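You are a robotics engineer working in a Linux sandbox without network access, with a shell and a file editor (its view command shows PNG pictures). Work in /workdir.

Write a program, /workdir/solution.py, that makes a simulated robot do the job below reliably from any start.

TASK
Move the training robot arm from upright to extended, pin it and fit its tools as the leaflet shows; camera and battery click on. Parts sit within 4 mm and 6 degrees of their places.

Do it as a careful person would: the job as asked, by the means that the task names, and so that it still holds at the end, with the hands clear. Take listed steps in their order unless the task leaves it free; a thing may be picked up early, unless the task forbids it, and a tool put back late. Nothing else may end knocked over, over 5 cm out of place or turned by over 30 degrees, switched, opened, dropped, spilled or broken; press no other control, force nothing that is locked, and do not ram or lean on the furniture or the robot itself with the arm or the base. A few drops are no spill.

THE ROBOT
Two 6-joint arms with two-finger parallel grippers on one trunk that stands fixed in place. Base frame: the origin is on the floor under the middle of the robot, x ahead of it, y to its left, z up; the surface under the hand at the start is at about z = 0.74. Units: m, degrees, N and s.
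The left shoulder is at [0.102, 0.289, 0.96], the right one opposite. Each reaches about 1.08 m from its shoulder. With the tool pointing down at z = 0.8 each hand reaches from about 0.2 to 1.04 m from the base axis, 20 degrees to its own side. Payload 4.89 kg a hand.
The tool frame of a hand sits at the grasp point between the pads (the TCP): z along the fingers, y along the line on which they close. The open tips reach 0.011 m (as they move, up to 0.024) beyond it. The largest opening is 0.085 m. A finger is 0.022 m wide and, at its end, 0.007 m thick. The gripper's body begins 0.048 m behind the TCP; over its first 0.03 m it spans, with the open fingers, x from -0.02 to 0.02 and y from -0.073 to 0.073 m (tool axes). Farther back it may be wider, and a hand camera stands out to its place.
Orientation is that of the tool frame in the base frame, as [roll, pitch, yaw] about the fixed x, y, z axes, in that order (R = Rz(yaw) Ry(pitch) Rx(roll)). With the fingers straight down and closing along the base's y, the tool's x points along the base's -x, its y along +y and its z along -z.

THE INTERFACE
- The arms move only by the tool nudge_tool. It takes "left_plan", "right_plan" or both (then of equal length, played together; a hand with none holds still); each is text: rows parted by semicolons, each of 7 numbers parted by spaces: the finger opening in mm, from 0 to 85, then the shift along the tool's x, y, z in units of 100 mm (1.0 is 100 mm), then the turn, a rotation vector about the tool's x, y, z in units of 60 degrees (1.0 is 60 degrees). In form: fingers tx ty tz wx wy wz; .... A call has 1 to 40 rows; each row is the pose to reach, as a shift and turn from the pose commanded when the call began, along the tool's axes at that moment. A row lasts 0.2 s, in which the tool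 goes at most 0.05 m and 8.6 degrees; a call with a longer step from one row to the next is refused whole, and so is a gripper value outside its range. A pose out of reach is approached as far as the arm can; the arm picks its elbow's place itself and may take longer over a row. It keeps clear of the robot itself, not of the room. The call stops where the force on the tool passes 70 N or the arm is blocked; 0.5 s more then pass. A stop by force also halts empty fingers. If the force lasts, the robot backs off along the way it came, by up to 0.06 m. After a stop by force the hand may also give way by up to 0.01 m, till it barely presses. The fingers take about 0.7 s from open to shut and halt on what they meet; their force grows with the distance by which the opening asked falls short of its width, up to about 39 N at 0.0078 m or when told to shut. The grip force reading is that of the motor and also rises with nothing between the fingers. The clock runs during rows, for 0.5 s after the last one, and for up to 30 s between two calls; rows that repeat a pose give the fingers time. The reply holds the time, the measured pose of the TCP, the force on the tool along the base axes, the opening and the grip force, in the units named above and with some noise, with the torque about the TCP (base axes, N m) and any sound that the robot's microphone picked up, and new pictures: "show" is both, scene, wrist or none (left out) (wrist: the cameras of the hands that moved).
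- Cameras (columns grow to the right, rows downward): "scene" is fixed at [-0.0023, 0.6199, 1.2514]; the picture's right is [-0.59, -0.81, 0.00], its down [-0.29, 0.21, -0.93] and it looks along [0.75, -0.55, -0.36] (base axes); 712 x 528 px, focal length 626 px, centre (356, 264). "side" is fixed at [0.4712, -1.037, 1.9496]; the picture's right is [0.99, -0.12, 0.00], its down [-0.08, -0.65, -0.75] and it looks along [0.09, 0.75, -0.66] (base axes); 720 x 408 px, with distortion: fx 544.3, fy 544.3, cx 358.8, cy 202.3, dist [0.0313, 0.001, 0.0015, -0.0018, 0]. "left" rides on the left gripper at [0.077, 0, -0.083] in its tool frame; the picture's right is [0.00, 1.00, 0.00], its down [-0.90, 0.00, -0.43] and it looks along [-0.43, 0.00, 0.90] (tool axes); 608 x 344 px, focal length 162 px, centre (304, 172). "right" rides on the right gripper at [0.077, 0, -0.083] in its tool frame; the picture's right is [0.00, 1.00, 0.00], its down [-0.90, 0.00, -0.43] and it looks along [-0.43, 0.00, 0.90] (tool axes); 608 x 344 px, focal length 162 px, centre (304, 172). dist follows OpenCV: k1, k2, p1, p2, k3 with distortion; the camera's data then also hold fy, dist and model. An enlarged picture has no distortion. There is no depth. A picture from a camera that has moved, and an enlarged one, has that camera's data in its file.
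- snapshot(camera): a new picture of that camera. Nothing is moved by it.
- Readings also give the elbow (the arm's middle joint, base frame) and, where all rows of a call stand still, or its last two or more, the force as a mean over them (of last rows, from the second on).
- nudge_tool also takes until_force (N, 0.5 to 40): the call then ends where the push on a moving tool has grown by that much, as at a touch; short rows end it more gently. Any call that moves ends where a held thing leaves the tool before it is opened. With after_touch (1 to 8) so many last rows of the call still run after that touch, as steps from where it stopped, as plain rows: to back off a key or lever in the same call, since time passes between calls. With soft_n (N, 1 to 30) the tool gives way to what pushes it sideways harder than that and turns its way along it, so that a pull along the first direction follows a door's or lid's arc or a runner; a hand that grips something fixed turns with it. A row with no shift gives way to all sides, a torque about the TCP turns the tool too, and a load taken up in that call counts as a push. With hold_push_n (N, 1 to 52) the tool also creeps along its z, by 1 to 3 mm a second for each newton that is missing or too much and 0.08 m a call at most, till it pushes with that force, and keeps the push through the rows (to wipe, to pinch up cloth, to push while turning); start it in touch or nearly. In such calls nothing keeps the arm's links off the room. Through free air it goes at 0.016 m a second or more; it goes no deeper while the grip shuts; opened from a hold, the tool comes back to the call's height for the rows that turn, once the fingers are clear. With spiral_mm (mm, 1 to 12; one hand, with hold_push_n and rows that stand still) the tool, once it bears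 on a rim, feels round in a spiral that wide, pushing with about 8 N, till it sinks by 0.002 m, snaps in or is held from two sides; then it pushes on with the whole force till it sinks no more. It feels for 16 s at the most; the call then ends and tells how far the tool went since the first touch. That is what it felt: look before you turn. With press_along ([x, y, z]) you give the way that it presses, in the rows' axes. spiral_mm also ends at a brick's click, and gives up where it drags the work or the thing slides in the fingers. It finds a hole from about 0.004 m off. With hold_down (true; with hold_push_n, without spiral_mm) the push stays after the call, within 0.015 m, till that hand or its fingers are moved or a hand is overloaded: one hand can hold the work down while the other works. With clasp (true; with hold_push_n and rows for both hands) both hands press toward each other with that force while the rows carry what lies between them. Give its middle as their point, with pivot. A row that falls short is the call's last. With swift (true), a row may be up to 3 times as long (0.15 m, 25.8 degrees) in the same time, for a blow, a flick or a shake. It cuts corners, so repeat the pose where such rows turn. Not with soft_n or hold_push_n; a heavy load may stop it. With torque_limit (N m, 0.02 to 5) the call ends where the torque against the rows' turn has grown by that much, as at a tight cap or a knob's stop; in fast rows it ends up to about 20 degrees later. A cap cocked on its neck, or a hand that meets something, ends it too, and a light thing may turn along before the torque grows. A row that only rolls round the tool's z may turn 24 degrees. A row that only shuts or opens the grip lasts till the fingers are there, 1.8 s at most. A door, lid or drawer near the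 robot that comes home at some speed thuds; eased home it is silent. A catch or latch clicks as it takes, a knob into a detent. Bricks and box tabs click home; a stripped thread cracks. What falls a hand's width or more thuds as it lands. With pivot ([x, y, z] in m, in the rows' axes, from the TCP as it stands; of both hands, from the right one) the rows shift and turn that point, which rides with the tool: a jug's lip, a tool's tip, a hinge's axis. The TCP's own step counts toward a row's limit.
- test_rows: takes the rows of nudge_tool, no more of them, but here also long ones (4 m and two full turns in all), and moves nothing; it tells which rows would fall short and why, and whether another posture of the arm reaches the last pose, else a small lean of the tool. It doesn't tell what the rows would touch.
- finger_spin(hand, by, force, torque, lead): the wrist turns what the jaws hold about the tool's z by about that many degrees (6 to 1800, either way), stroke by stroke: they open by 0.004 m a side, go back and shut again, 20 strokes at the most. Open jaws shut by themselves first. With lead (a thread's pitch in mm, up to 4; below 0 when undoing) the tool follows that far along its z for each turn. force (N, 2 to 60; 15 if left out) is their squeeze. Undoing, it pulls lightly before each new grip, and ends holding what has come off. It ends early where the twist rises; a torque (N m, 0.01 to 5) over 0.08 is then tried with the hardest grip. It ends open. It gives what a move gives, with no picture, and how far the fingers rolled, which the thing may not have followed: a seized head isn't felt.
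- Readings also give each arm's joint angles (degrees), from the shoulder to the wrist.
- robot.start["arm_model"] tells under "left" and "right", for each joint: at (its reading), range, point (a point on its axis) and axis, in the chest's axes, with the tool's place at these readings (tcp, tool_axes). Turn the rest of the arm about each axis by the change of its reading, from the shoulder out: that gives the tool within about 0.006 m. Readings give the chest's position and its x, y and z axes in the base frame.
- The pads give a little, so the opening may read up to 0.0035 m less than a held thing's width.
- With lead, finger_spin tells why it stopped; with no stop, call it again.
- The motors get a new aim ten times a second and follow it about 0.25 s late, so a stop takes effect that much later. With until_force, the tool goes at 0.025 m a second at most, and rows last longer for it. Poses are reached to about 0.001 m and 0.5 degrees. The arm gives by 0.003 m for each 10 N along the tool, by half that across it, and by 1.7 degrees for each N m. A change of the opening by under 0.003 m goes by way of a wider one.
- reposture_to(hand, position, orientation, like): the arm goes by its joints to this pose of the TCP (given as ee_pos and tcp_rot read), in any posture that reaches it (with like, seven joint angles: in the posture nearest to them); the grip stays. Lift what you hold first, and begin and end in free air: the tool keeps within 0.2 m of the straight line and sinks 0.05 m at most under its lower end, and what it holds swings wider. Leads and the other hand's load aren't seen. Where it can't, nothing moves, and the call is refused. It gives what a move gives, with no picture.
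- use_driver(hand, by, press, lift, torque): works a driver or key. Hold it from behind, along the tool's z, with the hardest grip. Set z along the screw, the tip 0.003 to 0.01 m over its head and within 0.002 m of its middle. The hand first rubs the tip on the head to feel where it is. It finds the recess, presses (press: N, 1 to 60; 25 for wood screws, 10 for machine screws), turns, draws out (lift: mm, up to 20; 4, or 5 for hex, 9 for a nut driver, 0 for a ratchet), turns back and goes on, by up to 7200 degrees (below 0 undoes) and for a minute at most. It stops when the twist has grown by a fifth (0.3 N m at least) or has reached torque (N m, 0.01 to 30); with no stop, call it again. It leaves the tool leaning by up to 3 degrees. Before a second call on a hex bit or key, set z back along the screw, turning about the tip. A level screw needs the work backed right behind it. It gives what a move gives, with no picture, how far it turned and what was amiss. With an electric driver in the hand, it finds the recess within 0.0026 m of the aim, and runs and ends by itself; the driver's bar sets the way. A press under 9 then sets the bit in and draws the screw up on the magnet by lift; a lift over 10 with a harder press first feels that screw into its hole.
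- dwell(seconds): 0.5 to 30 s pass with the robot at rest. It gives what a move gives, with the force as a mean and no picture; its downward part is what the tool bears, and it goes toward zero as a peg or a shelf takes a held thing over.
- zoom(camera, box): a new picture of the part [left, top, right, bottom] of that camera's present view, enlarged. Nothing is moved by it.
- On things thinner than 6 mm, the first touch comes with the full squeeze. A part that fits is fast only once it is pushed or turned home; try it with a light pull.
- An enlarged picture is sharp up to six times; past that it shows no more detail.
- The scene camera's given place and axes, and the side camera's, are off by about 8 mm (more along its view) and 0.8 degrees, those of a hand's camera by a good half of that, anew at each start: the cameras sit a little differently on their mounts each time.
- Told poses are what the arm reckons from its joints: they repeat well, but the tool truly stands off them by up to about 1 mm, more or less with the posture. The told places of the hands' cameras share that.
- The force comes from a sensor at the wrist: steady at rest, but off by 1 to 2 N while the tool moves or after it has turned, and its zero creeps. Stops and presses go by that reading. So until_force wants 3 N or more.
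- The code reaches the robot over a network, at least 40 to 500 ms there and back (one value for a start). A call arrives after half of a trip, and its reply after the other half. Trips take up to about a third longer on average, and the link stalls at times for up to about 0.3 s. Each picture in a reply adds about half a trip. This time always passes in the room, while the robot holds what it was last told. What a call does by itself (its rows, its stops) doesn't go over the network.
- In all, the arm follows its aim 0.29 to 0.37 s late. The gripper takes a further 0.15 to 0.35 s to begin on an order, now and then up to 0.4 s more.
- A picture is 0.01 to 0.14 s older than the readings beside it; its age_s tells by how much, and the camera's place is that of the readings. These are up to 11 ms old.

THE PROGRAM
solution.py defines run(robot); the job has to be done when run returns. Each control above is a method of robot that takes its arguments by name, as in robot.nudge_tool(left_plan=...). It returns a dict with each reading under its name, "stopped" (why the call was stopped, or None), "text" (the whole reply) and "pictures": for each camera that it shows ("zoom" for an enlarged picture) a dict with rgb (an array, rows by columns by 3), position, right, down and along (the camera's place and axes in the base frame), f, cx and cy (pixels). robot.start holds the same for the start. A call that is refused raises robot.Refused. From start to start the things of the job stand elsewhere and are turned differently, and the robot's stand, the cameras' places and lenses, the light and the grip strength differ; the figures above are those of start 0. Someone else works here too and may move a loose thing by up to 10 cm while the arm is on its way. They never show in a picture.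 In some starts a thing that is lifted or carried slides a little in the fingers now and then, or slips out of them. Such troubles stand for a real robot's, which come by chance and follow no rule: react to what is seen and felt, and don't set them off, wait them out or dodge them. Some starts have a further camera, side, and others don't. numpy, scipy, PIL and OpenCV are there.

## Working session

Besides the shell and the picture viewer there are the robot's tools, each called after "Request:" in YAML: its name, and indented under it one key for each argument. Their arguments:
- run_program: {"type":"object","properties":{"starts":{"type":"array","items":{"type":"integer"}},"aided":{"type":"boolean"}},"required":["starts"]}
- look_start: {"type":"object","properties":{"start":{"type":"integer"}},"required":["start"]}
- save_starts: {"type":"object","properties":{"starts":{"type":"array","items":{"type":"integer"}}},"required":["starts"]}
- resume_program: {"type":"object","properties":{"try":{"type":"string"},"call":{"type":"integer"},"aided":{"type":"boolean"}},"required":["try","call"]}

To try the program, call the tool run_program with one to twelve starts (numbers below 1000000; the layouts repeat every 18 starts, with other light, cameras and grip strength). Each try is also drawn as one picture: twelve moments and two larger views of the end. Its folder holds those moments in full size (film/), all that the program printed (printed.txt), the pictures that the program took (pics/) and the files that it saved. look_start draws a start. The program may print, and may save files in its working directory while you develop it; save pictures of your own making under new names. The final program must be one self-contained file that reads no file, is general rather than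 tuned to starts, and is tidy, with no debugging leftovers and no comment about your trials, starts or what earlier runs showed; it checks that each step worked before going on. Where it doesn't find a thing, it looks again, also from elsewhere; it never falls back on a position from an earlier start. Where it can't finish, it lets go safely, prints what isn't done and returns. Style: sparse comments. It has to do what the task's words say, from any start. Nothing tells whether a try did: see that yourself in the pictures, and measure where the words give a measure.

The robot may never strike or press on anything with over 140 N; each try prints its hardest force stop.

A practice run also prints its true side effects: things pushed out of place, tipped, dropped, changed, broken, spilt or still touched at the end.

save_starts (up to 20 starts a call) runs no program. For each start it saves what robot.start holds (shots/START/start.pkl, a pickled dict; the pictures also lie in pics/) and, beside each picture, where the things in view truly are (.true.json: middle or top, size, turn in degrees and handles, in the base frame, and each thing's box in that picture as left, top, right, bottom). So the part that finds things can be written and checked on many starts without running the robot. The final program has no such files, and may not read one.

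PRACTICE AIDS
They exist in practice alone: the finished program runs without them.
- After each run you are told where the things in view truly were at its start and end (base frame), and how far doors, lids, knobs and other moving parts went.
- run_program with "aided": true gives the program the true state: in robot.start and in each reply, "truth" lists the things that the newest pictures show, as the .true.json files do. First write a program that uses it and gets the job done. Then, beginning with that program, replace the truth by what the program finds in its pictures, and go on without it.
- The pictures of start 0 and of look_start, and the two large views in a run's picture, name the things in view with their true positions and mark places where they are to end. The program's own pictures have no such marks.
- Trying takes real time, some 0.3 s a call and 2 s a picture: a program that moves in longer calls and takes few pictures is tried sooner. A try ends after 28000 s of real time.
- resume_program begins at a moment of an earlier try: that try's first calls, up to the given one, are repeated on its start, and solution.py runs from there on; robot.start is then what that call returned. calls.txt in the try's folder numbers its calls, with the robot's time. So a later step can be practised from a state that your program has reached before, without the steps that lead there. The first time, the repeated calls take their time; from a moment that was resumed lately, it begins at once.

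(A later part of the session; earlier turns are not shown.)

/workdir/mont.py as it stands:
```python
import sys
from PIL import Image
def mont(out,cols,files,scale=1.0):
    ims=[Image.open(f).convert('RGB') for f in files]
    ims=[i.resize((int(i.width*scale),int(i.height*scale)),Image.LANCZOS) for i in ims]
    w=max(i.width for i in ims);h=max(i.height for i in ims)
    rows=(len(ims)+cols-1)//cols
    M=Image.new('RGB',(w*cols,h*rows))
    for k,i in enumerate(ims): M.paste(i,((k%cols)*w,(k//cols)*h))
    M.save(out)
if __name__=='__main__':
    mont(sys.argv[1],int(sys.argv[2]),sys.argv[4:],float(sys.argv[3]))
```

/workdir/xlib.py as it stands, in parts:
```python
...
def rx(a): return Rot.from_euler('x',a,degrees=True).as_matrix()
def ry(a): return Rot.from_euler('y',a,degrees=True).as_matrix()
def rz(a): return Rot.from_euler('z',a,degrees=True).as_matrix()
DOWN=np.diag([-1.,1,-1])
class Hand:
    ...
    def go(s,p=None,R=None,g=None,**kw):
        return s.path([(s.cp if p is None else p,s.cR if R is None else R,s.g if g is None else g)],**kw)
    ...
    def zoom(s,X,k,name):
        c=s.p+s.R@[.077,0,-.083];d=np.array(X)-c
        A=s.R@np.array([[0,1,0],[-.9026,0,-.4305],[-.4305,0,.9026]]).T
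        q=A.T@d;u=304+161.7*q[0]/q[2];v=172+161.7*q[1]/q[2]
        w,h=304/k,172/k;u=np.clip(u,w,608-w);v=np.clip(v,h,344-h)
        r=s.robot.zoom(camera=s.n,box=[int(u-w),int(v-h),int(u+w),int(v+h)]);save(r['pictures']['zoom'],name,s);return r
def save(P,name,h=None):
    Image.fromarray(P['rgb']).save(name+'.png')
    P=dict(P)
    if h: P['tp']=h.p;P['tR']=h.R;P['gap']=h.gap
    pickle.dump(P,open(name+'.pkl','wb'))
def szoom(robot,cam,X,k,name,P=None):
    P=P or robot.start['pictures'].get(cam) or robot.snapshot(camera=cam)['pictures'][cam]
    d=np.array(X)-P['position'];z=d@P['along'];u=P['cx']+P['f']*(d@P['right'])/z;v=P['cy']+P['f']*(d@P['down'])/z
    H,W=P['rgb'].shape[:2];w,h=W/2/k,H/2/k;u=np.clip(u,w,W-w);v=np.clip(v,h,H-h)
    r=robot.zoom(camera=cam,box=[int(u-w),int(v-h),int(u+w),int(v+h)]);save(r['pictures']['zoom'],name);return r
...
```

Request:
resume_program:
  try: "004_start0"
  call: 50

```text
start 0: the program ran to its end; ended at 150 s after 86 calls; force stops 0; side effects: none; picture: runs/006_start0/film.png
truly, at the start (base frame, m): lock pin middle [0.697, 0.415, 0.774], turned -90.0 degrees; lock pin middle [0.697, 0.365, 0.774], turned -90.0 degrees; lock pin middle [0.697, 0.315, 0.774], turned -90.0 degrees; model nutrunner middle [0.602, -0.105, 0.816], turned -94.0 degrees; round battery middle [0.617, -0.036, 0.755], turned -22.0 degrees; vision camera middle [0.577, 0.131, 0.754], turned 169.0 degrees; wrist ring middle [0.71, 0.208, 1.095], turned to -0.0 degrees (shut 0.0, open 75.0); forearm middle [0.738, 0.201, 1.024], turned to -0.0 degrees (shut 0.0, open 55.0); upper arm middle [0.71, 0.2, 0.895], turned to -0.0 degrees (shut 0.0, open 50.0)
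truly, at the end (base frame, m): lock pin middle [0.697, 0.415, 0.774], turned -90.0 degrees; lock pin middle [0.697, 0.365, 0.774], turned -90.0 degrees; lock pin middle [0.697, 0.315, 0.774], turned -90.0 degrees; model nutrunner middle [0.602, -0.105, 0.816], turned -94.0 degrees; round battery middle [0.617, -0.036, 0.755], turned -22.0 degrees; vision camera middle [0.577, 0.131, 0.754], turned 169.0 degrees; leaflet middle [0.944, 0.361, 0.873], turned -75.0 degrees; upper arm middle [0.71, 0.146, 0.87], turned to 50.0 degrees (shut 0.0, open 50.0); forearm middle [0.738, 0.035, 0.901], turned to 55.0 degrees (shut 0.0, open 55.0); wrist ring middle [0.71, -0.041, 0.881], turned to 75.0 degrees (shut 0.0, open 75.0)
truly, parts that move: wrist ring turns from 0 (shut) to 75 (open) degrees: -0 at the start, -0 to 75 on the way, 75 at the end; forearm turns from 0 (shut) to 55 (open) degrees: -0 at the start, -0 to 55 on the way, 55 at the end; upper arm turns from 0 (shut) to 50 (open) degrees: -0 at the start, -0 to 50 on the way, 50 at the end
left t 83.0 p [0.6536 0.0727 1.0568] err [-0.6 -0.1  0.6] [-0.15 -0.1   0.26] F [ 0.7 -0.5 -0.9] T [ 0.09 -0.01  0.05] gap 0.0852 0.0 
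left t 87.4 p [0.6743 0.0976 1.0609] err [-0.3  0.   0.4] [-0.18 -0.    0.27] F [-0.6  0.6  0.7] T [-0.08 -0.11  0.  ] gap 0.0852 0.0 
left t 92.4 p [0.6746 0.0475 1.0611] err [ 0.  -0.4  0.6] [-0.14 -0.1  -0.09] F [ 1.2 -1.2 -2.2] T [0.28 0.08 0.12] gap 0.0852 0.0 
left t 96.9 p [0.7185 0.0725 1.0674] err [-0.6 -0.3  0.9] [-0.21  0.   -0.1 ] F [-0.3 -0.1 -0.4] T [ 0.02 -0.06 -0.01] gap 0.0852 0.2 
left t 101.9 p [ 0.7154 -0.047   1.0072] err [0.1 0.3 0.1] [-0.28  0.5   0.1 ] F [-1.3  1.9  2.5] T [-0.29 -0.25 -0.01] gap 0.0852 0.2 
left t 108.3 p [ 0.7179 -0.019   1.0073] err [0.2 0.5 0.2] [ 0.2 -0.2  0. ] F [ 1.4 -2.1 -2.4] T [0.43 0.23 0.07] gap 0.0852 0.0 
left t 112.3 p [ 0.7586 -0.0278  0.9912] err [-17.6   5.    6. ] [  1.64  -8.04 -17.15] F [ 0.1 -0.2 -0.8] T [ 0.04  0.07 -0.02] gap 0.0852 0.1 
   NOTE ['left hand out of reach, approached as far as the arm can: row 7 (row 7: joint 3 at its end (1 is at the shoulder); short by 0.005 m and 4.0 degrees)']
left t 116.3 p [ 0.6104 -0.1048  0.9818] err [-0.7  0.2  0.2] [0.11 0.   0.1 ] F [ 0.4 -0.2 -0.4] T [0.05 0.04 0.  ] gap 0.0852 0.0 
left t 119.7 p [ 0.5323 -0.0642  0.9594] err [-0.9  1.1  0. ] [0.03 0.1  0.15] F [0.1 0.9 0.6] T [-0.08  0.   -0.06] gap 0.0852 0.0 
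left t 122.2 p [ 0.5325 -0.0645  1.0593] err [-0.7  0.8 -0.1] [0.03 0.1  0.15] F [-0.5  0.9  0.6] T [-0.08 -0.08 -0.04] gap 0.0852 0.0 
left t 124.9 p [0.5599 0.138  0.8676] err [ 0.4  0.6 -0.4] [0.28 0.   0.18] F [-0.2  0.2  0.3] T [-0.02 -0.07  0.  ] gap 0.0852 0.1 
left t 129.4 p [0.5713 0.1251 0.869 ] err [-0.1  0.7 -0.2] [0.13 0.   0.38] F [ 0.8 -1.2 -2.4] T [0.32 0.07 0.09] gap 0.0852 0.1 
left t 135.2 p [0.5703 0.159  0.8659] err [ 0.7  0.5 -0.1] [0.15 0.   0.09] F [-1.   1.8  2.5] T [-0.14 -0.19  0.03] gap 0.0852 0.0 
left t 139.0 p [0.6745 0.3704 0.8888] err [ 1.1 -0.2 -0.4] [ 0.17 -0.2   0.19] F [-0.4  1.   1.7] T [-0.11 -0.06 -0.03] gap 0.0852 0.0 
left t 142.5 p [0.6531 0.3648 0.8859] err [ 1.6 -0.2 -0.1] [-0.   -0.    0.17] F [ 0.6 -0.2 -0.1] T [0.07 0.04 0.03] gap 0.0852 0.1 
left t 145.8 p [0.6915 0.3705 0.8886] err [ 1.5 -0.2 -0.4] [-0.27 -0.1   0.2 ] F [ 0.6 -1.1 -1.7] T [0.23 0.08 0.04] gap 0.0852 0.1 
left t 149.4 p [0.754  0.3651 0.8638] err [ 1.7  0.1 -0.3] [ 0.08 -0.1   0.28] F [-0.9  0.  -0.1] T [ 0.   -0.1  -0.02] gap 0.0852 0.0
```

```bash
cd /workdir; R=runs/006_start0; python mont.py pics/a.png 3 1 $R/{v0S,v0E,v0W,v0M,v3M,v4M,v6M,v0G,v3G,v6G,v7N,v8N}.png;  python mont.py pics/b.png 3 1 $R/{v7T,v8T,v7B,v8B,v9C,v10C,v11C,v12P,v15P}.png
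```

```text
(no output)
```

View /workdir/pics/a.png

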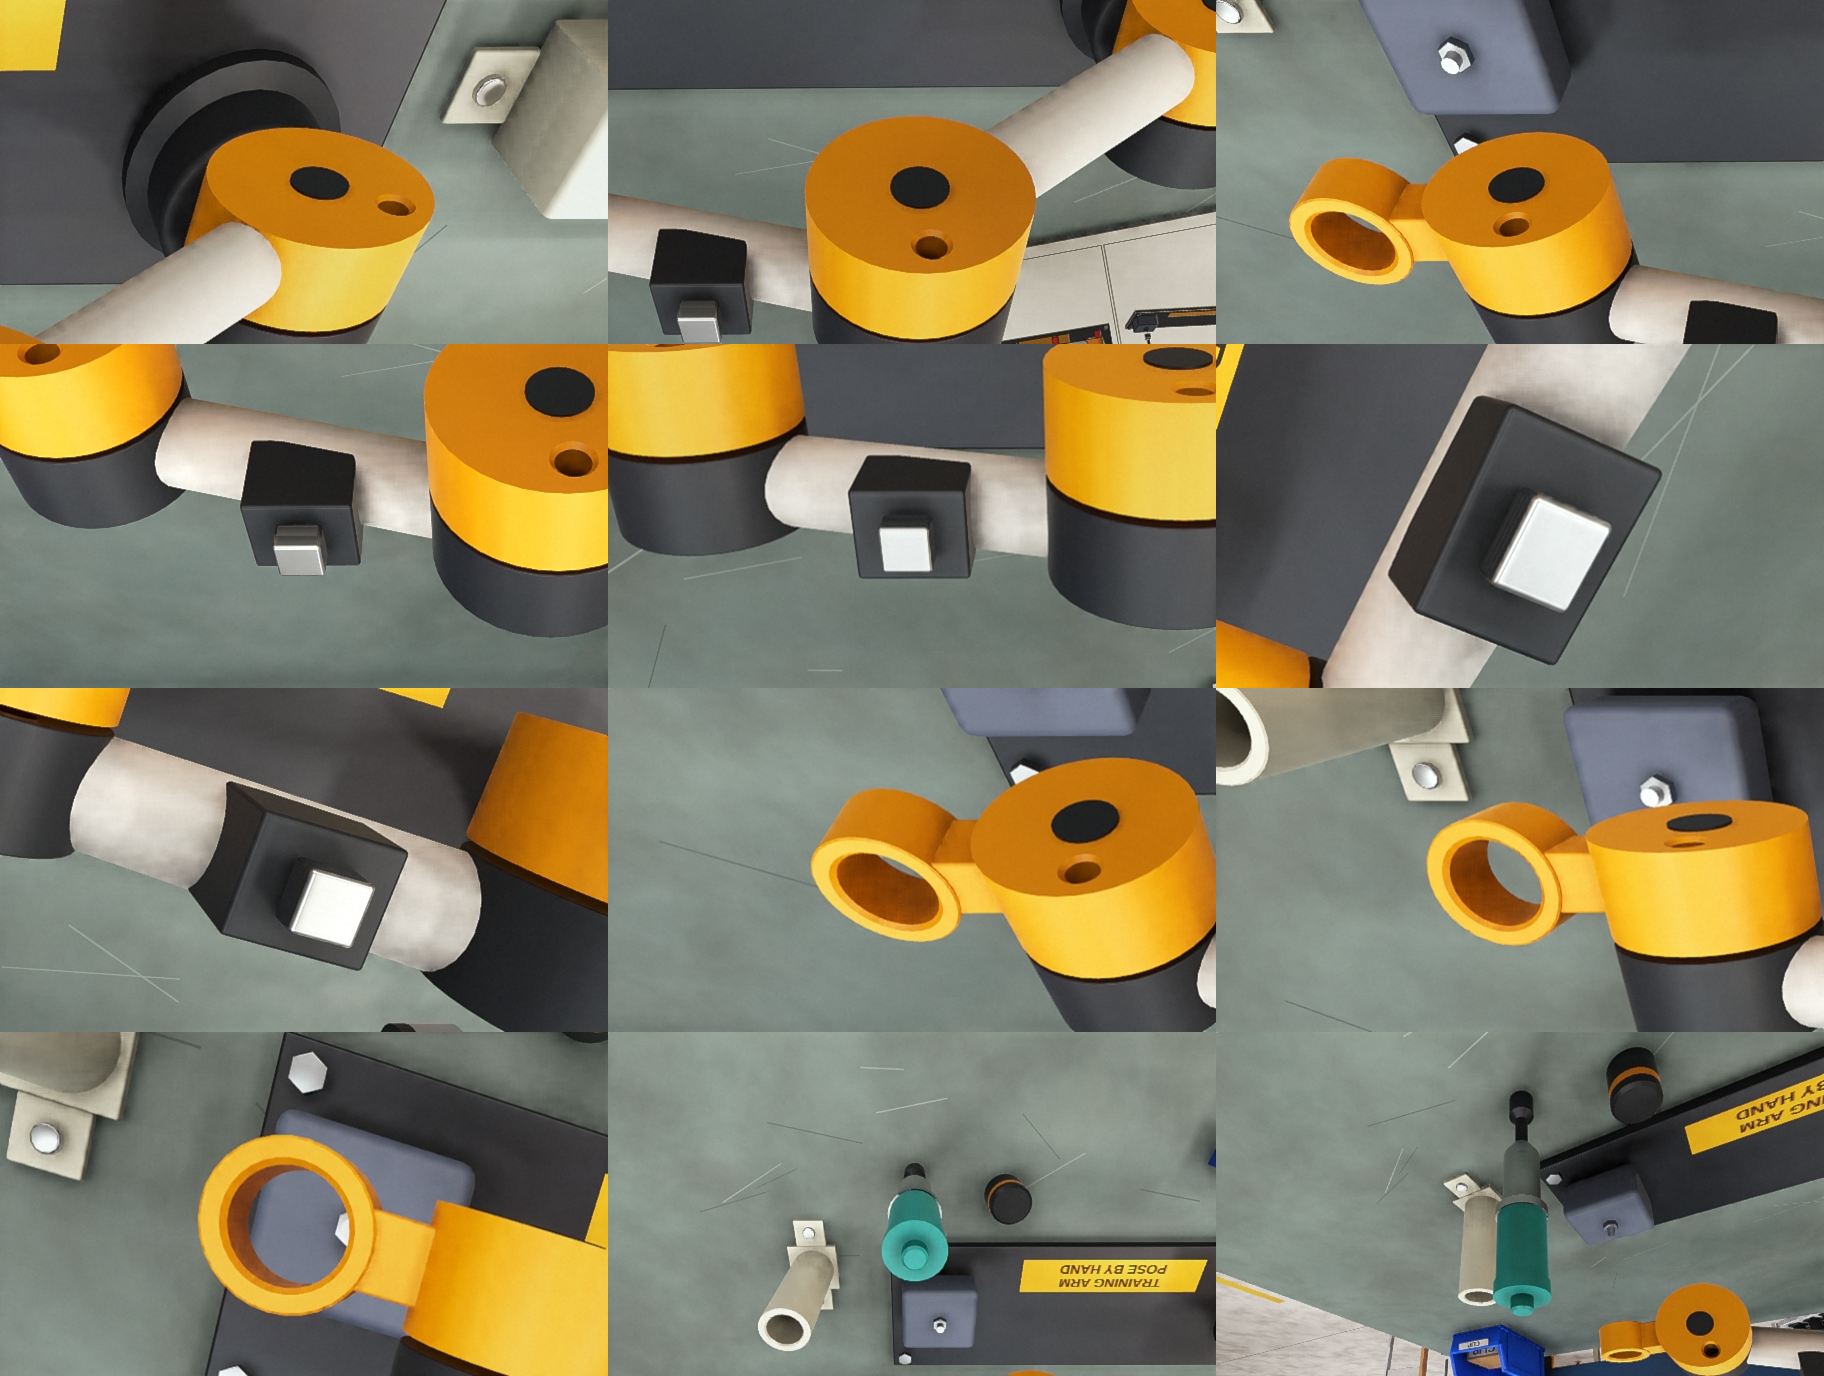

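View /workdir/pics/b.png

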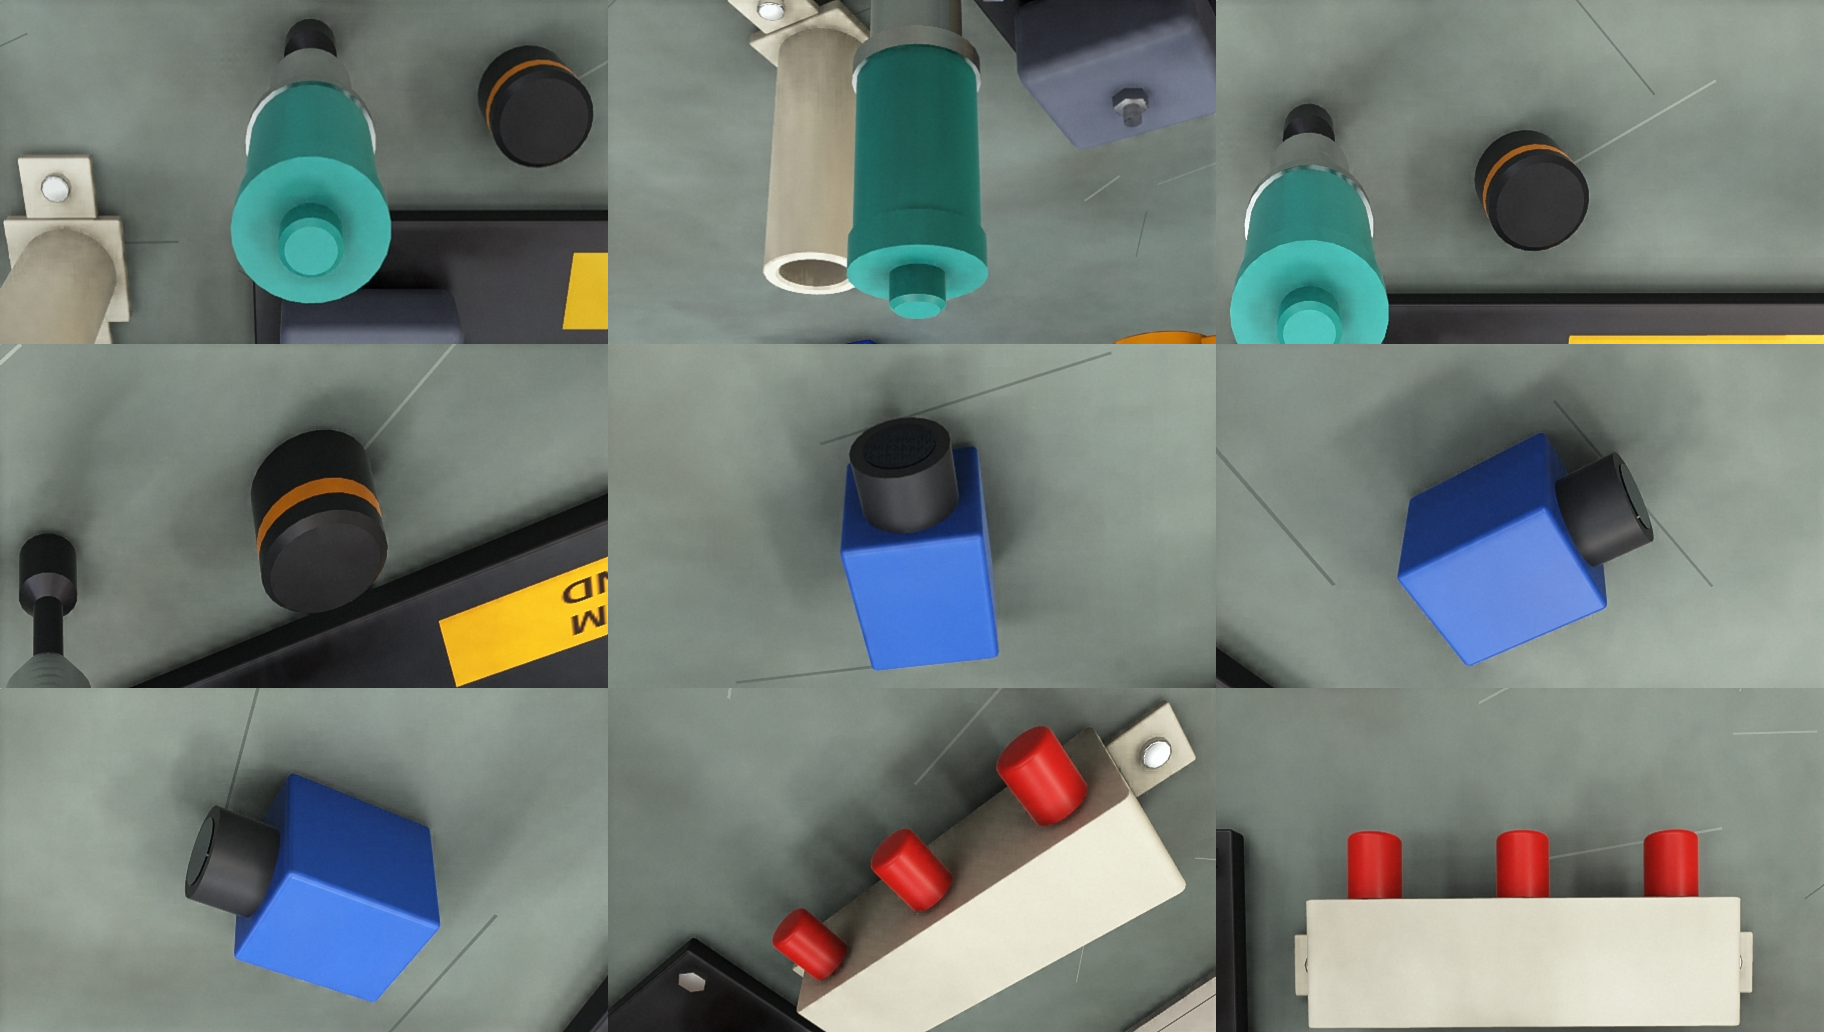

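```bash
cd /workdir; cat > geo.py <<'E'
import numpy as np, pickle, glob, cv2
from scipy.optimize import least_squares
from scipy import ndimage as ni
from xlib import *
class V:
    def __init__(s,f):
        P=pickle.load(open(f,'rb'));s.name=f.split('/')[-1][:-4];s.P=P
        s.rgb=P['rgb'];s.c0=np.array(P['position']);A=np.array([P['right'],P['down'],P['along']]);u,_,vt=np.linalg.svd(A);s.A0=u@vt
        s.f=P['f'];s.cc=np.array([P['cx'],P['cy']])-.5;s.fix(np.zeros(6))
    def fix(s,k):
        s.c=s.c0+s.A0.T@k[:3];s.A=Rot.from_rotvec(k[3:]).as_matrix().T@s.A0;return s
    def pr(s,X):
        q=(np.asarray(X)-s.c)@s.A.T;return s.cc+s.f*q[...,:2]/q[...,2:]
    def ray(s,uv):
        q=(np.asarray(uv,float)-s.cc)/s.f;d=np.concatenate([q,np.ones_like(q[...,:1])],-1)@s.A;return d/np.linalg.norm(d,axis=-1,keepdims=True)
    def plane(s,uv,p,n):
        d=s.ray(uv);return s.c+d*(((np.array(p)-s.c)@n)/(d@n))[...,None]
O=np.array([.71,.2,.825]);E=O+rx(50)@[0,0,.14];W=E+rx(105)@[0,0,.13];ex,ey,ez=np.eye(3)
def circ(c,n,r,N=48):
    a=np.cross(n,[.3,.5,.8]);a/=np.linalg.norm(a);b=np.cross(n,a);t=np.arange(N)*2*np.pi/N
    return c+r*(np.cos(t)[:,None]*a+np.sin(t)[:,None]*b)
def dot(v,X):
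    I=v.rgb.astype(float);o=I[...,0]-I[...,2]
    m=(o<45);l,n=ni.label(m);u=v.pr(X)
    best=None
    for i,sl in enumerate(ni.find_objects(l),1):
        mm=l==i;a=mm.sum()
        if a<100 or sl[0].start==0 or sl[1].start==0 or sl[0].stop==m.shape[0] or sl[1].stop==m.shape[1]: continue
        c=max(cv2.findContours(mm.astype('u1'),0,1)[0],key=len)[:,0].astype(float)
        Q=v.plane(c,X,ex);C=(Q.max(0)+Q.min(0))/2;r=np.linalg.norm(Q-C,axis=1)
        if np.linalg.norm(C-X)<.02 and .0065<r.mean()<.0095 and r.std()<.001: best=C
    if best is None: return None
    P=circ(best,ex,1)-best;rs=np.linspace(.005,.011,61)
    uv=v.pr(best+P[:,None]*rs[None,:,None]);val=ni.map_coordinates(I[...,0],[uv[...,1],uv[...,0]],order=1)
    lo=val[:,:5].mean(1,keepdims=True);hi=val[:,-5:].mean(1,keepdims=True);t=np.clip(((val-lo)/(hi-lo)-.25)*2,0,1)
    r=.005+(1-t).sum(1)*.0001-.00005
    return v.pr(best+P*r[:,None])
if __name__=='__main__':
    obs=[]
    for f in sorted(glob.glob('runs/006_start0/v*[SEW].pkl')):
        v=V(f);X={'S':O,'E':E,'W':W}[v.name[-1]]
        if (v.c-X)[0]/np.linalg.norm(v.c-X)>-.4: continue
        d=dot(v,X-.0135*ex)
        if d is not None: obs.append((v,X-O,d))
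    for n,h in[('w1',.27),('e2',.14),('s2',0),('s3',0),('m1',.14)]:
        v=V(f'runs/003_start0/{n}.pkl');d=dot(v,O+[-.0135,0,h])
        if d is not None: obs.append((v,np.array([0,0,h]),d))
    def res(x):
        out=[]
        for v,X,d in obs:
            v.fix(x[:6]);R=rz(x[9]);C=O+x[6:9]+R@X;Q=v.plane(d,C,R[:,0]);r=np.linalg.norm(Q-C,axis=1)
            out.append((r-x[10])*1000*abs(v.ray(d.mean(0))[0]))
        return np.concatenate(out)
    s=least_squares(res,np.r_[np.zeros(6),-.013,0,0,0,.008],x_scale=.001)
    print(s.x*1000,res(s.x).std());np.save('k0.npy',s.x[:6])
    print(np.sqrt(np.diag(np.linalg.inv(s.jac.T@s.jac)))*1000*.1*5)
    for (v,X,d),r in zip(obs,res(s.x).reshape(len(obs),-1)): print(v.name,r.std().round(3),r.mean().round(3),end=' | ')
E
python geo.py
```

```text
[ -0.7973  -5.1106   5.6426   1.1547   1.4847   1.5956 -13.0728  -0.0215   0.379   21.8037   8.1143] 0.1474616344162098
[ 0.201   0.2404  0.2012  0.8175  0.8429  0.3838  0.0831  0.1288  0.2956 26.4524  0.0265]
v0E 0.108 0.067 | v0S 0.102 0.104 | v0W 0.102 0.083 | v10S 0.123 0.047 | v11S 0.058 0.028 | v13S 0.119 0.117 | v14S 0.102 0.164 | v1E 0.131 0.1 | v2E 0.098 0.102 | v2W 0.098 0.114 | w1 0.108 -0.171 | e2 0.044 -0.147 | s2 0.184 -0.018 | s3 0.031 -0.107 | m1 0.105 -0.065 | 
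```

```bash
cd /workdir; cat > meas.py <<'E'
from geo import *
from scipy.spatial import ConvexHull
k=np.load('k0.npy');D='runs/006_start0/'
_c={}
def G(n):
    if n not in _c: _c[n]=V((D if '/' not in n else 'runs/')+n+'.pkl').fix(k)
    return _c[n]
def tri(*obs):
    A=np.zeros((3,3));b=np.zeros(3)
    for n,u in obs:
        v=G(n);d=v.ray(u);M=np.eye(3)-np.outer(d,d);A+=M;b+=M@v.c
    X=np.linalg.solve(A,b);return ((X-O)*1000).round(1),[np.linalg.norm(G(n).pr(X)-u).round(1) for n,u in obs]
def hull(v,P):
    u=v.pr(P);h=ConvexHull(u);return u[h.vertices],h.equations
def snapfit(views,model,x0,tag,ws=(5,3,2,2)):
    x=np.array(x0,float)
    for w in ws:
        obs=[]
        for n in views:
            v=G(n);I=ni.gaussian_filter(np.sqrt(v.rgb.astype(float)),(.7,.7,0))
            for j,P in enumerate(model(x)):
                u,_=hull(v,O+P/1000);u=np.vstack([u,u[:1]]);s=np.r_[0,np.cumsum(np.linalg.norm(np.diff(u,axis=0),axis=1))];t=np.arange(0,s[-1],3)
                at=lambda t:np.c_[np.interp(t%s[-1],s,u[:,0]),np.interp(t%s[-1],s,u[:,1])]
                p=at(t);d=at(t+1)-at(t-1);nn=np.c_[d[:,1],-d[:,0]];nn/=np.linalg.norm(nn,axis=1)[:,None]
                r=np.arange(-w-.5,w+.51,.125);q=p[:,None]+nn[:,None]*r[None,:,None]
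                val=np.stack([ni.map_coordinates(I[...,c],[q[...,1],q[...,0]],order=3,mode='nearest') for c in range(3)],-1)
                g=np.linalg.norm(val[:,8:]-val[:,:-8],axis=-1);i=g.argmax(1);ok=(g.max(1)>.35)&(i>0)&(i<g.shape[1]-1)
                obs.append((v,j,(p+nn*r[i+4][:,None])[ok]))
        def res(x):
            M=model(x);return np.concatenate([(p@e[:,:2].T+e[:,2]).max(1) for v,j,p in obs for e in [hull(v,O+M[j]/1000)[1]]])
        s=least_squares(res,x,loss='cauchy',f_scale=.5,diff_step=None);x=s.x
    print(tag,x.round(2),'med px',np.median(abs(res(x))).round(2))
    ims=[]
    for n in views[:4]:
        v=G(n);I=cv2.resize(v.rgb,None,fx=2,fy=2)
        for P in model(x): cv2.polylines(I,[((hull(v,O+P/1000)[0]*2+.5)*16).astype('i4')],True,(255,0,255),1,cv2.LINE_AA,4)
        c=(v.pr(O+np.vstack(model(x)).mean(0)/1000)*2).astype(int);c=np.clip(c,[220,220],[1216-220,688-220]);ims.append(I[c[1]-220:c[1]+220,c[0]-220:c[0]+220])
    Image.fromarray(np.hstack(ims)).save(f'pics/m_{tag}.png')
    return x
def box(c,h,R=np.eye(3),r=0):
    S=np.array([[a,b,d] for a in(-1,1) for b in(-1,1) for d in(-1,1)])
    U=np.array([[a,b,d] for a in(0,1) for b in(0,1) for d in(0,1)][1:],float);U/=np.linalg.norm(U,axis=1)[:,None]
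    return np.array(c)+((S*(np.array(h)-r))[:,None]+S[:,None]*U*r).reshape(-1,3)@R.T
def lathe(c,n,prof): return np.vstack([circ(np.array(c)+n*h,n,r) for h,r in prof])
e=(E-O)*1000;w=(W-O)*1000
E
cat > m1.py <<'E'
from meas import *
print(e,w)
print('stud',tri(('v0M',(300,214)),('v3M',(298,205)),('v4M',(335,209)),('v6M',(333,221))))
print('ring',tri(('v0G',(277,200)),('v3G',(278,194)),('v6G',(287,192))))
for n,c,h,vs in[('S',0*e,[20,0],['v13S','v11S','v0S','v10S','v14S']),('E',e,[3,19],['v0E','v1E','v2E']),('W',w,[3,19],['v0W','v2W','v0G'])]:
    snapfit(vs,lambda x:[circ(c+[x[0],x[1],x[2]],ex,x[3]),lathe(c+[x[0],x[1],x[2]],ex,[(0,x[4]),(-x[5],x[4])]),circ(c+[x[0],x[1]+x[6],x[2]+x[7]],ex,x[8])],[-13,0,0,31,8,.8,*h,5.3],n,(8,5,3,2))
E
python m1.py; python mont.py pics/a.png 1 1 pics/m_{S,E,W}.png
```

```text
[   0.     -107.2462   89.9903] [   0.     -232.8166   56.3438]
stud (array([  28.6, -170.9,  105.2]), [np.float64(1.1), np.float64(0.7), np.float64(2.9), np.float64(1.9)])
ring (array([   0.2, -285.1,   65.3]), [np.float64(1.7), np.float64(1.6), np.float64(0.7)])
S [-12.64  -0.02   0.36  30.94   7.97   0.76  24.86 -31.87  37.69] med px 0.25
E [-12.6   -0.02   0.42  30.88   7.88   0.79   1.88  20.77   5.32] med px 0.25
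W [-12.37  -0.1   -0.04  27.02   7.94   0.71   3.68  18.72   3.92] med px 0.13
```

View /workdir/pics/a.png

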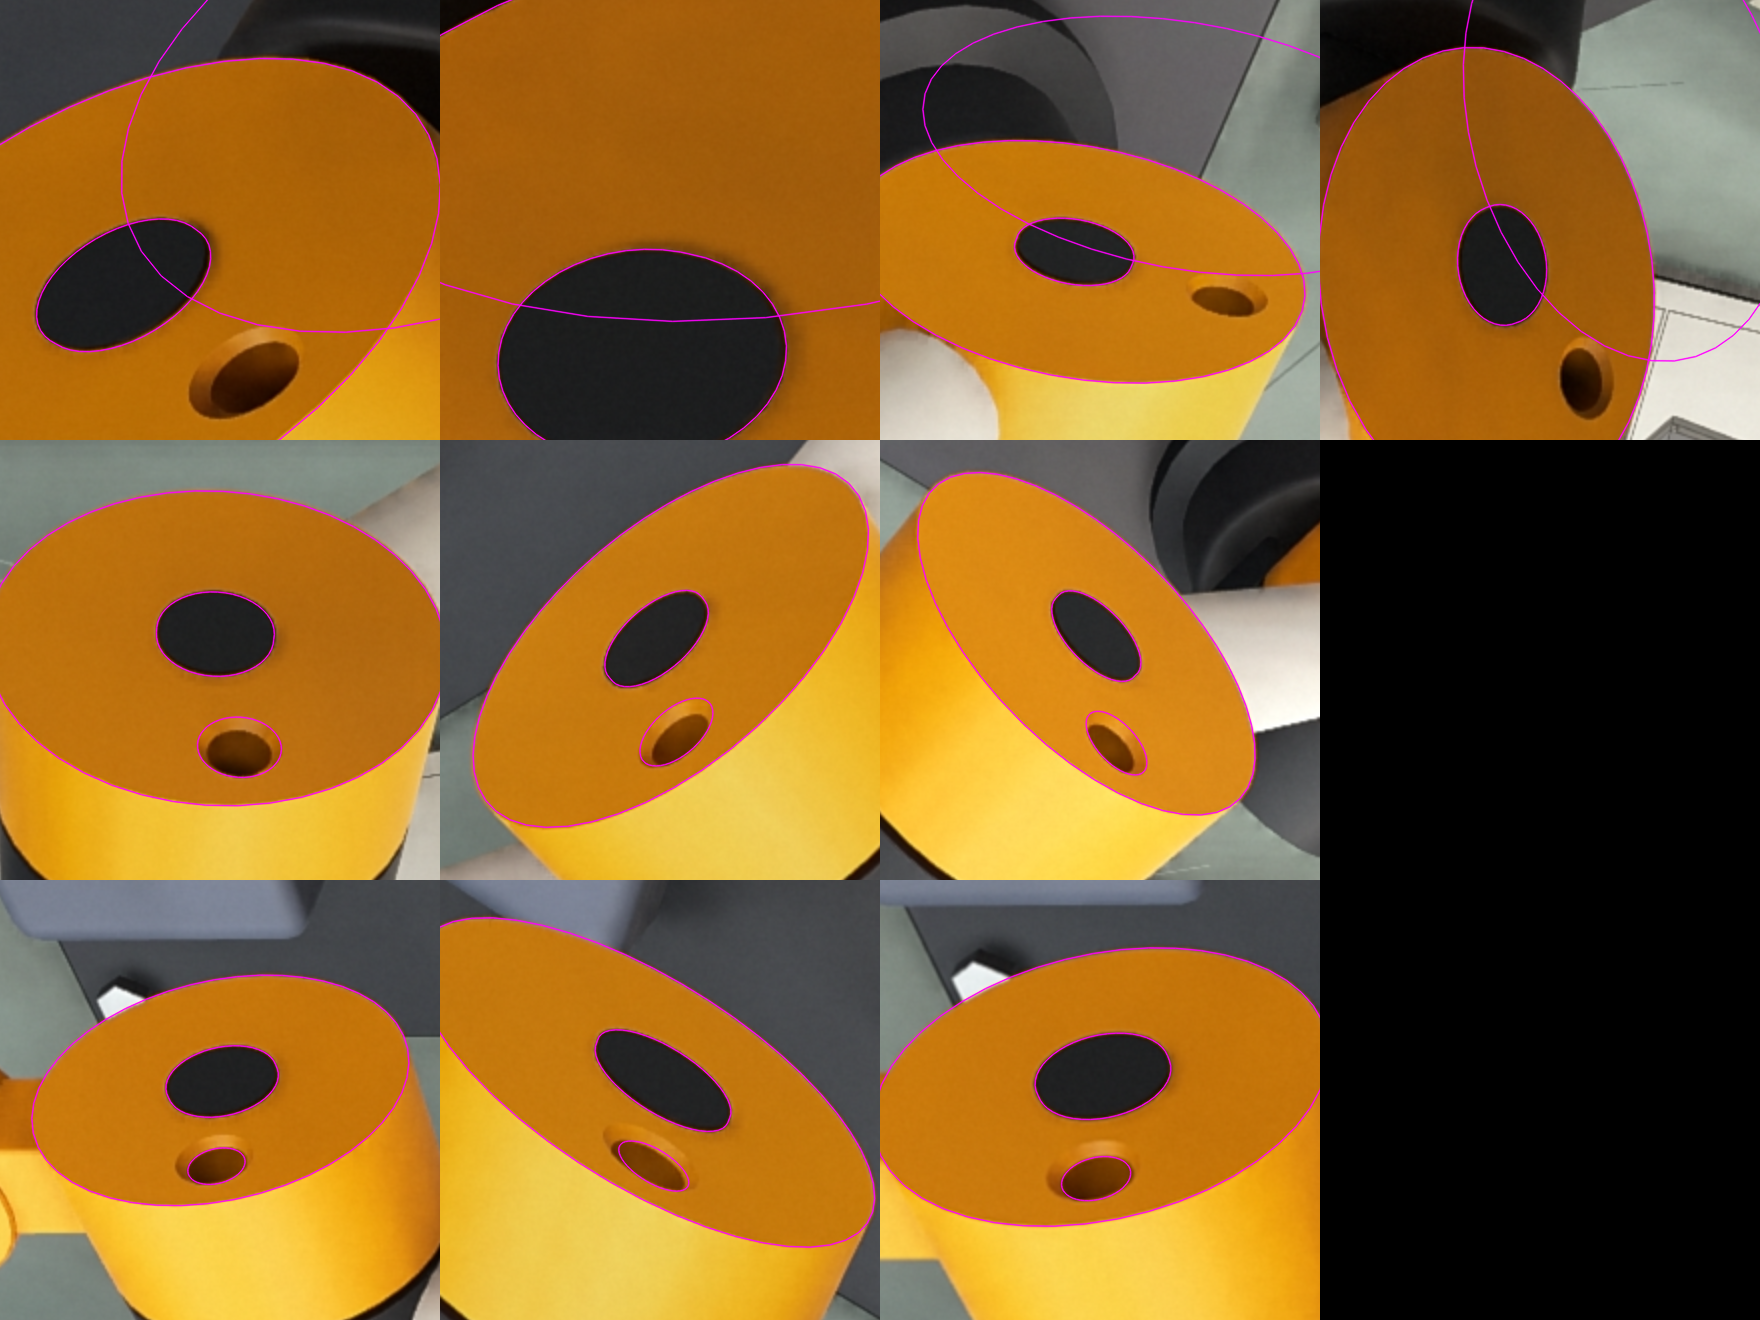

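```bash
cd /workdir; cat > m2.py <<'E'
from meas import *
F=-12.6
def hole(c,x): 
    p=c+[F,x[0]*np.cos(np.radians(x[1])),x[0]*np.sin(np.radians(x[1]))];return [circ(p,ex,x[2]),circ(p+ex*1.5,ex,x[3])]
snapfit(['v13S','v11S','v10S','v14S'],lambda x:hole(np.array([0,0,.36]),x),[21,25,5.3,3.9],'hS',(4,2,2))
snapfit(['003_start0/s3','003_start0/s2'],lambda x:hole(np.array([0,0,.36]),x),[21,-25,5.3,3.9],'hS0',(3,2,2))
snapfit(['003_start0/e2'],lambda x:hole(np.array([0,0,140.36]),x),[21,35,5.3,3.9],'hE0',(2,2,2))
snapfit(['003_start0/w1'],lambda x:hole(np.array([0,0,270.36]),x),[17,-100,5.3,3.9],'hW0',(2,2,2))
snapfit(['v0W','v2W','v0G'],lambda x:hole(w,x),[17,80,5.3,3.9],'hW',(2,2,2))
snapfit(['v0M','v3M','v4M','v6M','v5M','v1M','v2M'],lambda x:[box([x[0],x[1],x[2]-3],[x[3],x[4],3],r=.6),box([x[5],x[6],x[7]-.01],[x[8],x[9],.01])],[28.6,-170.9,105.2,5,5,28.6,-170.9,99,11,11],'stud')
snapfit(['v0G','v3G','v4G','v6G','v5G','v2G'],lambda x:[circ(x[:3],ez,x[3]),circ(x[:3],ez,x[4]),circ(x[:3]-ez*x[6],ez,x[5]),lathe(x[:3],ez,[(0,x[3]),(-x[7],x[3])])],[0.2,-285,65.3,16.5,13,11.5,1.5,18],'ring',(4,3,2,2))
print('Ntop',tri(('v7T',(311,251)),('v8T',(310,310))))
def nut(x):
    c=np.array([x[0],x[1],-85]);return [lathe(c,ez,[(x[2],x[3]),(x[4],x[3])]),circ(c+ez*x[4],ez,x[3]),lathe(c,ez,[(x[4],x[5]),(x[6]-1.2,x[5]),(x[6],x[5]-1)]),lathe(c,ez,[(x[7],x[8]),(x[2],x[8])]),lathe(c,ez,[(x[9],x[10]),(x[7],x[10])]),lathe(c,ez,[(x[9],x[11]),(x[12],x[11]),(x[13],6)]),lathe(c,ez,[(0,x[14]),(x[15],x[14]),(x[15]+3,3.5)])]
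snapfit(['v7T','v8T','v8N','v7N','v8B'],nut,[-108,-305,138,14,146,5.5,152,96,13,91,15,11,45,38,7,14],'nut',(6,4,3,2))
def bat(x):
    c=np.array([x[0],x[1],-85]);return [lathe(c,ez,[(x[7],x[2]),(x[3]-2,x[2]),(x[3],x[4])]),circ(c+ez*x[5],ez,x[2]),circ(c+ez*x[6],ez,x[2])]
snapfit(['v7B','v8B','v9B','v10B','v11B'],bat,[-93,-236,15,31,13,18,23,0],'bat',(6,4,3,2))
def cam(x):
    R=rz(x[2]);c=np.array([x[0],x[1],x[9]]);return [box(c+[0,0,x[5]],x[3:6],R,1),lathe(c+R@[x[3],0,x[6]],R[:,0],[(0,x[7]),(x[8],x[7])])]
snapfit(['v9C','v10C','v11C','003_start0/c5'],cam,[-127,-70,169,16,13,14,16,9,12,-85],'cam',(10,6,4,3,2))
def pins(x):
    return [lathe([x[0],x[1]+d,x[2]],ry(-2)@ex,[(0,x[3]-1.2),(1.2,x[3]),(x[4],x[3])]) for d in(-50,0,50)]+[box([x[5],x[1],(x[6]-85)/2],[x[7],x[8],(x[6]+85)/2],r=2)]
snapfit(['v12P','v13P','v14P','v15P','003_start0/p4'],pins,[-43,165,-52,9,22,0,-33,20,70],'pins',(8,6,4,3,2))
print('tube top',tri(('v7N',(176,294)),('v8N',(264,264))))
v=G('v7N');print('label',((v.plane([[416,228],[599,228],[587,260],[412,260]],O+[0,0,-.077],ez)-O)*1000).round(1))
v=G('003_start0/a0');print('plate',((v.plane([[192,149],[323,149],[322,186],[202,186]],O+[0,0,-.077],ez)-O)*1000).round(1))
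print('label c',tri(('v7N',(416,228)),('v8B',(439,277)),('v8N',(468,93))),tri(('v7N',(412,260)),('v8B',(457,341)),('v8N',(481,122))))
print('nut stud',tri(('v7N',(331,295)),('v0W',(234,62)),('v8T',(525,120))))
print('block',((G('v0W').plane([[200,112],[342,112]],O+[0,0,-.05],ez)-O)*1000).round(1))
E
python m2.py; python mont.py pics/a.png 1 .6 pics/m_{stud,ring,nut,bat,cam,pins}.png
```

```text
hS [20.82 25.25  5.58  3.91] med px 0.8
hS0 [ 21.04 -20.44   5.12   4.07] med px 0.31
hE0 [21.01 35.15  5.38  4.03] med px 0.13
hW0 [ 17.74 -99.88   5.41   4.02] med px 0.12
hW [17.65 80.23  5.34  4.16] med px 0.36
stud [  28.71 -171.28  107.1     5.21    5.21   28.85 -169.91   97.53   11.79   12.36] med px 0.39
ring [   0.53 -284.84   66.25   16.46   12.52   11.29    0.8    19.03] med px 0.52
Ntop (array([-107.6, -304.6,   67.4]), [np.float64(0.5), np.float64(0.4)])
nut [-107.56 -304.69  136.26   15.04  144.37    5.98  152.32   94.33   13.71   89.83   14.49   10.83   50.15   42.24    7.53   16.7 ] med px 0.4
bat [ -92.71 -235.54   14.97   31.43   13.03   18.52   23.64    1.17] med px 0.61
cam [-127.13  -70.07  168.59   15.96   12.84   14.05   16.19    8.93   11.94  -84.49] med px 0.35
pins [-42.31 164.94 -52.02   8.79  21.88   0.6  -34.5   20.62  67.89] med px 0.36
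tube top (array([ -31.5, -388.7,   10.2]), [np.float64(1.5), np.float64(1.2)])
label [[ -37.4 -213.6  -77. ]
 [ -37.2  -62.1  -77. ]
 [  -6.5  -61.4  -77. ]
 [  -6.7 -213.   -77. ]]
plate [[ -48.  -320.4  -77. ]
 [ -47.2   56.   -77. ]
 [  75.9   58.9  -77. ]
 [  74.8 -324.9  -77. ]]
label c (array([ -38.6, -214.7,  -75.5]), [np.float64(0.8), np.float64(1.8), np.float64(1.3)]) (array([  -7.7, -213.3,  -75.3]), [np.float64(0.3), np.float64(5.5), np.float64(2.6)])
nut stud (array([  -0.2, -284.7,  -33.3]), [np.float64(0.9), np.float64(1.1), np.float64(2.0)])
block [[  30.  -316.6  -50. ]
 [  30.4 -257.8  -50. ]]
```

View /workdir/pics/a.png

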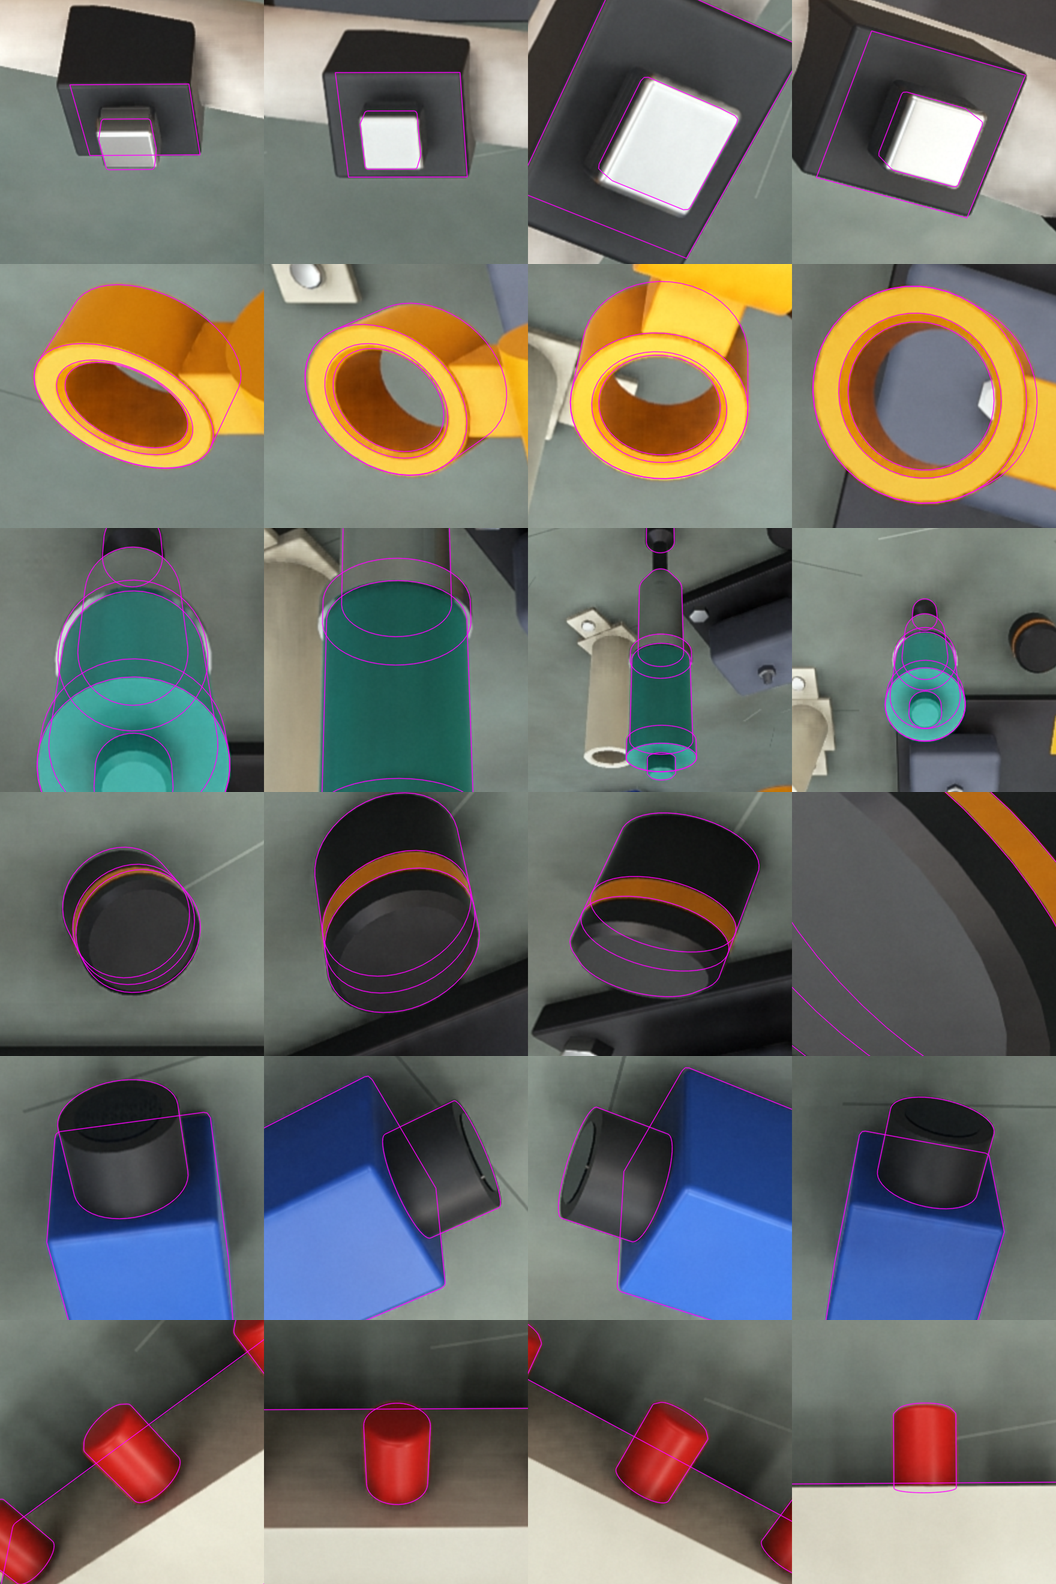

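```bash
cd /workdir
cat > e4.py <<'E'
def run(robot):
    O=np.array([.71,.2,.825])
    L=Hand(robot,'left')
    E=O+rx(50)@[0,0,.14];W=E+rx(105)@[0,0,.13]
    holes=[O+rx(30)@[-.013,.021,0],E+rx(85)@[-.013,.021,0],W+rx(80)@[-.013,.0175,0]]
    R=ry(-20)@DOWN;back=-R[:,2]*.0135;ex,ey,ez=np.eye(3)
    L.go([.62,-.03,1.02],R,40)
    for i,(h,e) in enumerate(zip(holes,[[0,0,0],[0,0,.001],[0,0.002,-.002]])):
        p=O+[-.036,.115+.05*i,-.052]+back
        L.go([.63,p[1],1.0],R,40);L.go(p+[0,0,.05]);L.go(p,step=.02,hold=2)
        L.go(g=0,hold=2);L.zoom(L.p-back+[.01,0,0],4,f'p{i}a')
        L.go(p-[.045,0,0],step=.005);L.go(L.cp+[0,0,.2])
        q=h+[-.0153-.038-.005,0,0]+back+e
        L.go([q[0],q[1],1.0]);r=L.go(q,hold=2);L.zoom(L.p-back+[.02,0,0],4,f'p{i}b');r=szoom(robot,'side',h-[.02,0,0],6,f'p{i}c')
        print([t for t in L.last['truth'] if t['name']=='lock pin'],h)
        r=L.go(q+[.046,0,0],step=.003,until_force=6)
        print('depth',(L.p-q)[0]-.005)
        r=L.go(hold_push_n=10,spiral_mm=5,press_along=list(L.cR.T@ex),hold=3)
        print('depth',(L.p-q)[0]-.005)
        L.go(g=32);L.go(L.cp+[-.03,0,.01]);L.zoom(h-[.01,0,0],4,f'p{i}d');L.go([L.cp[0],L.cp[1],1.0])
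E
cat xlib.py e4.py > solution.py
```

```text
(no output)
```

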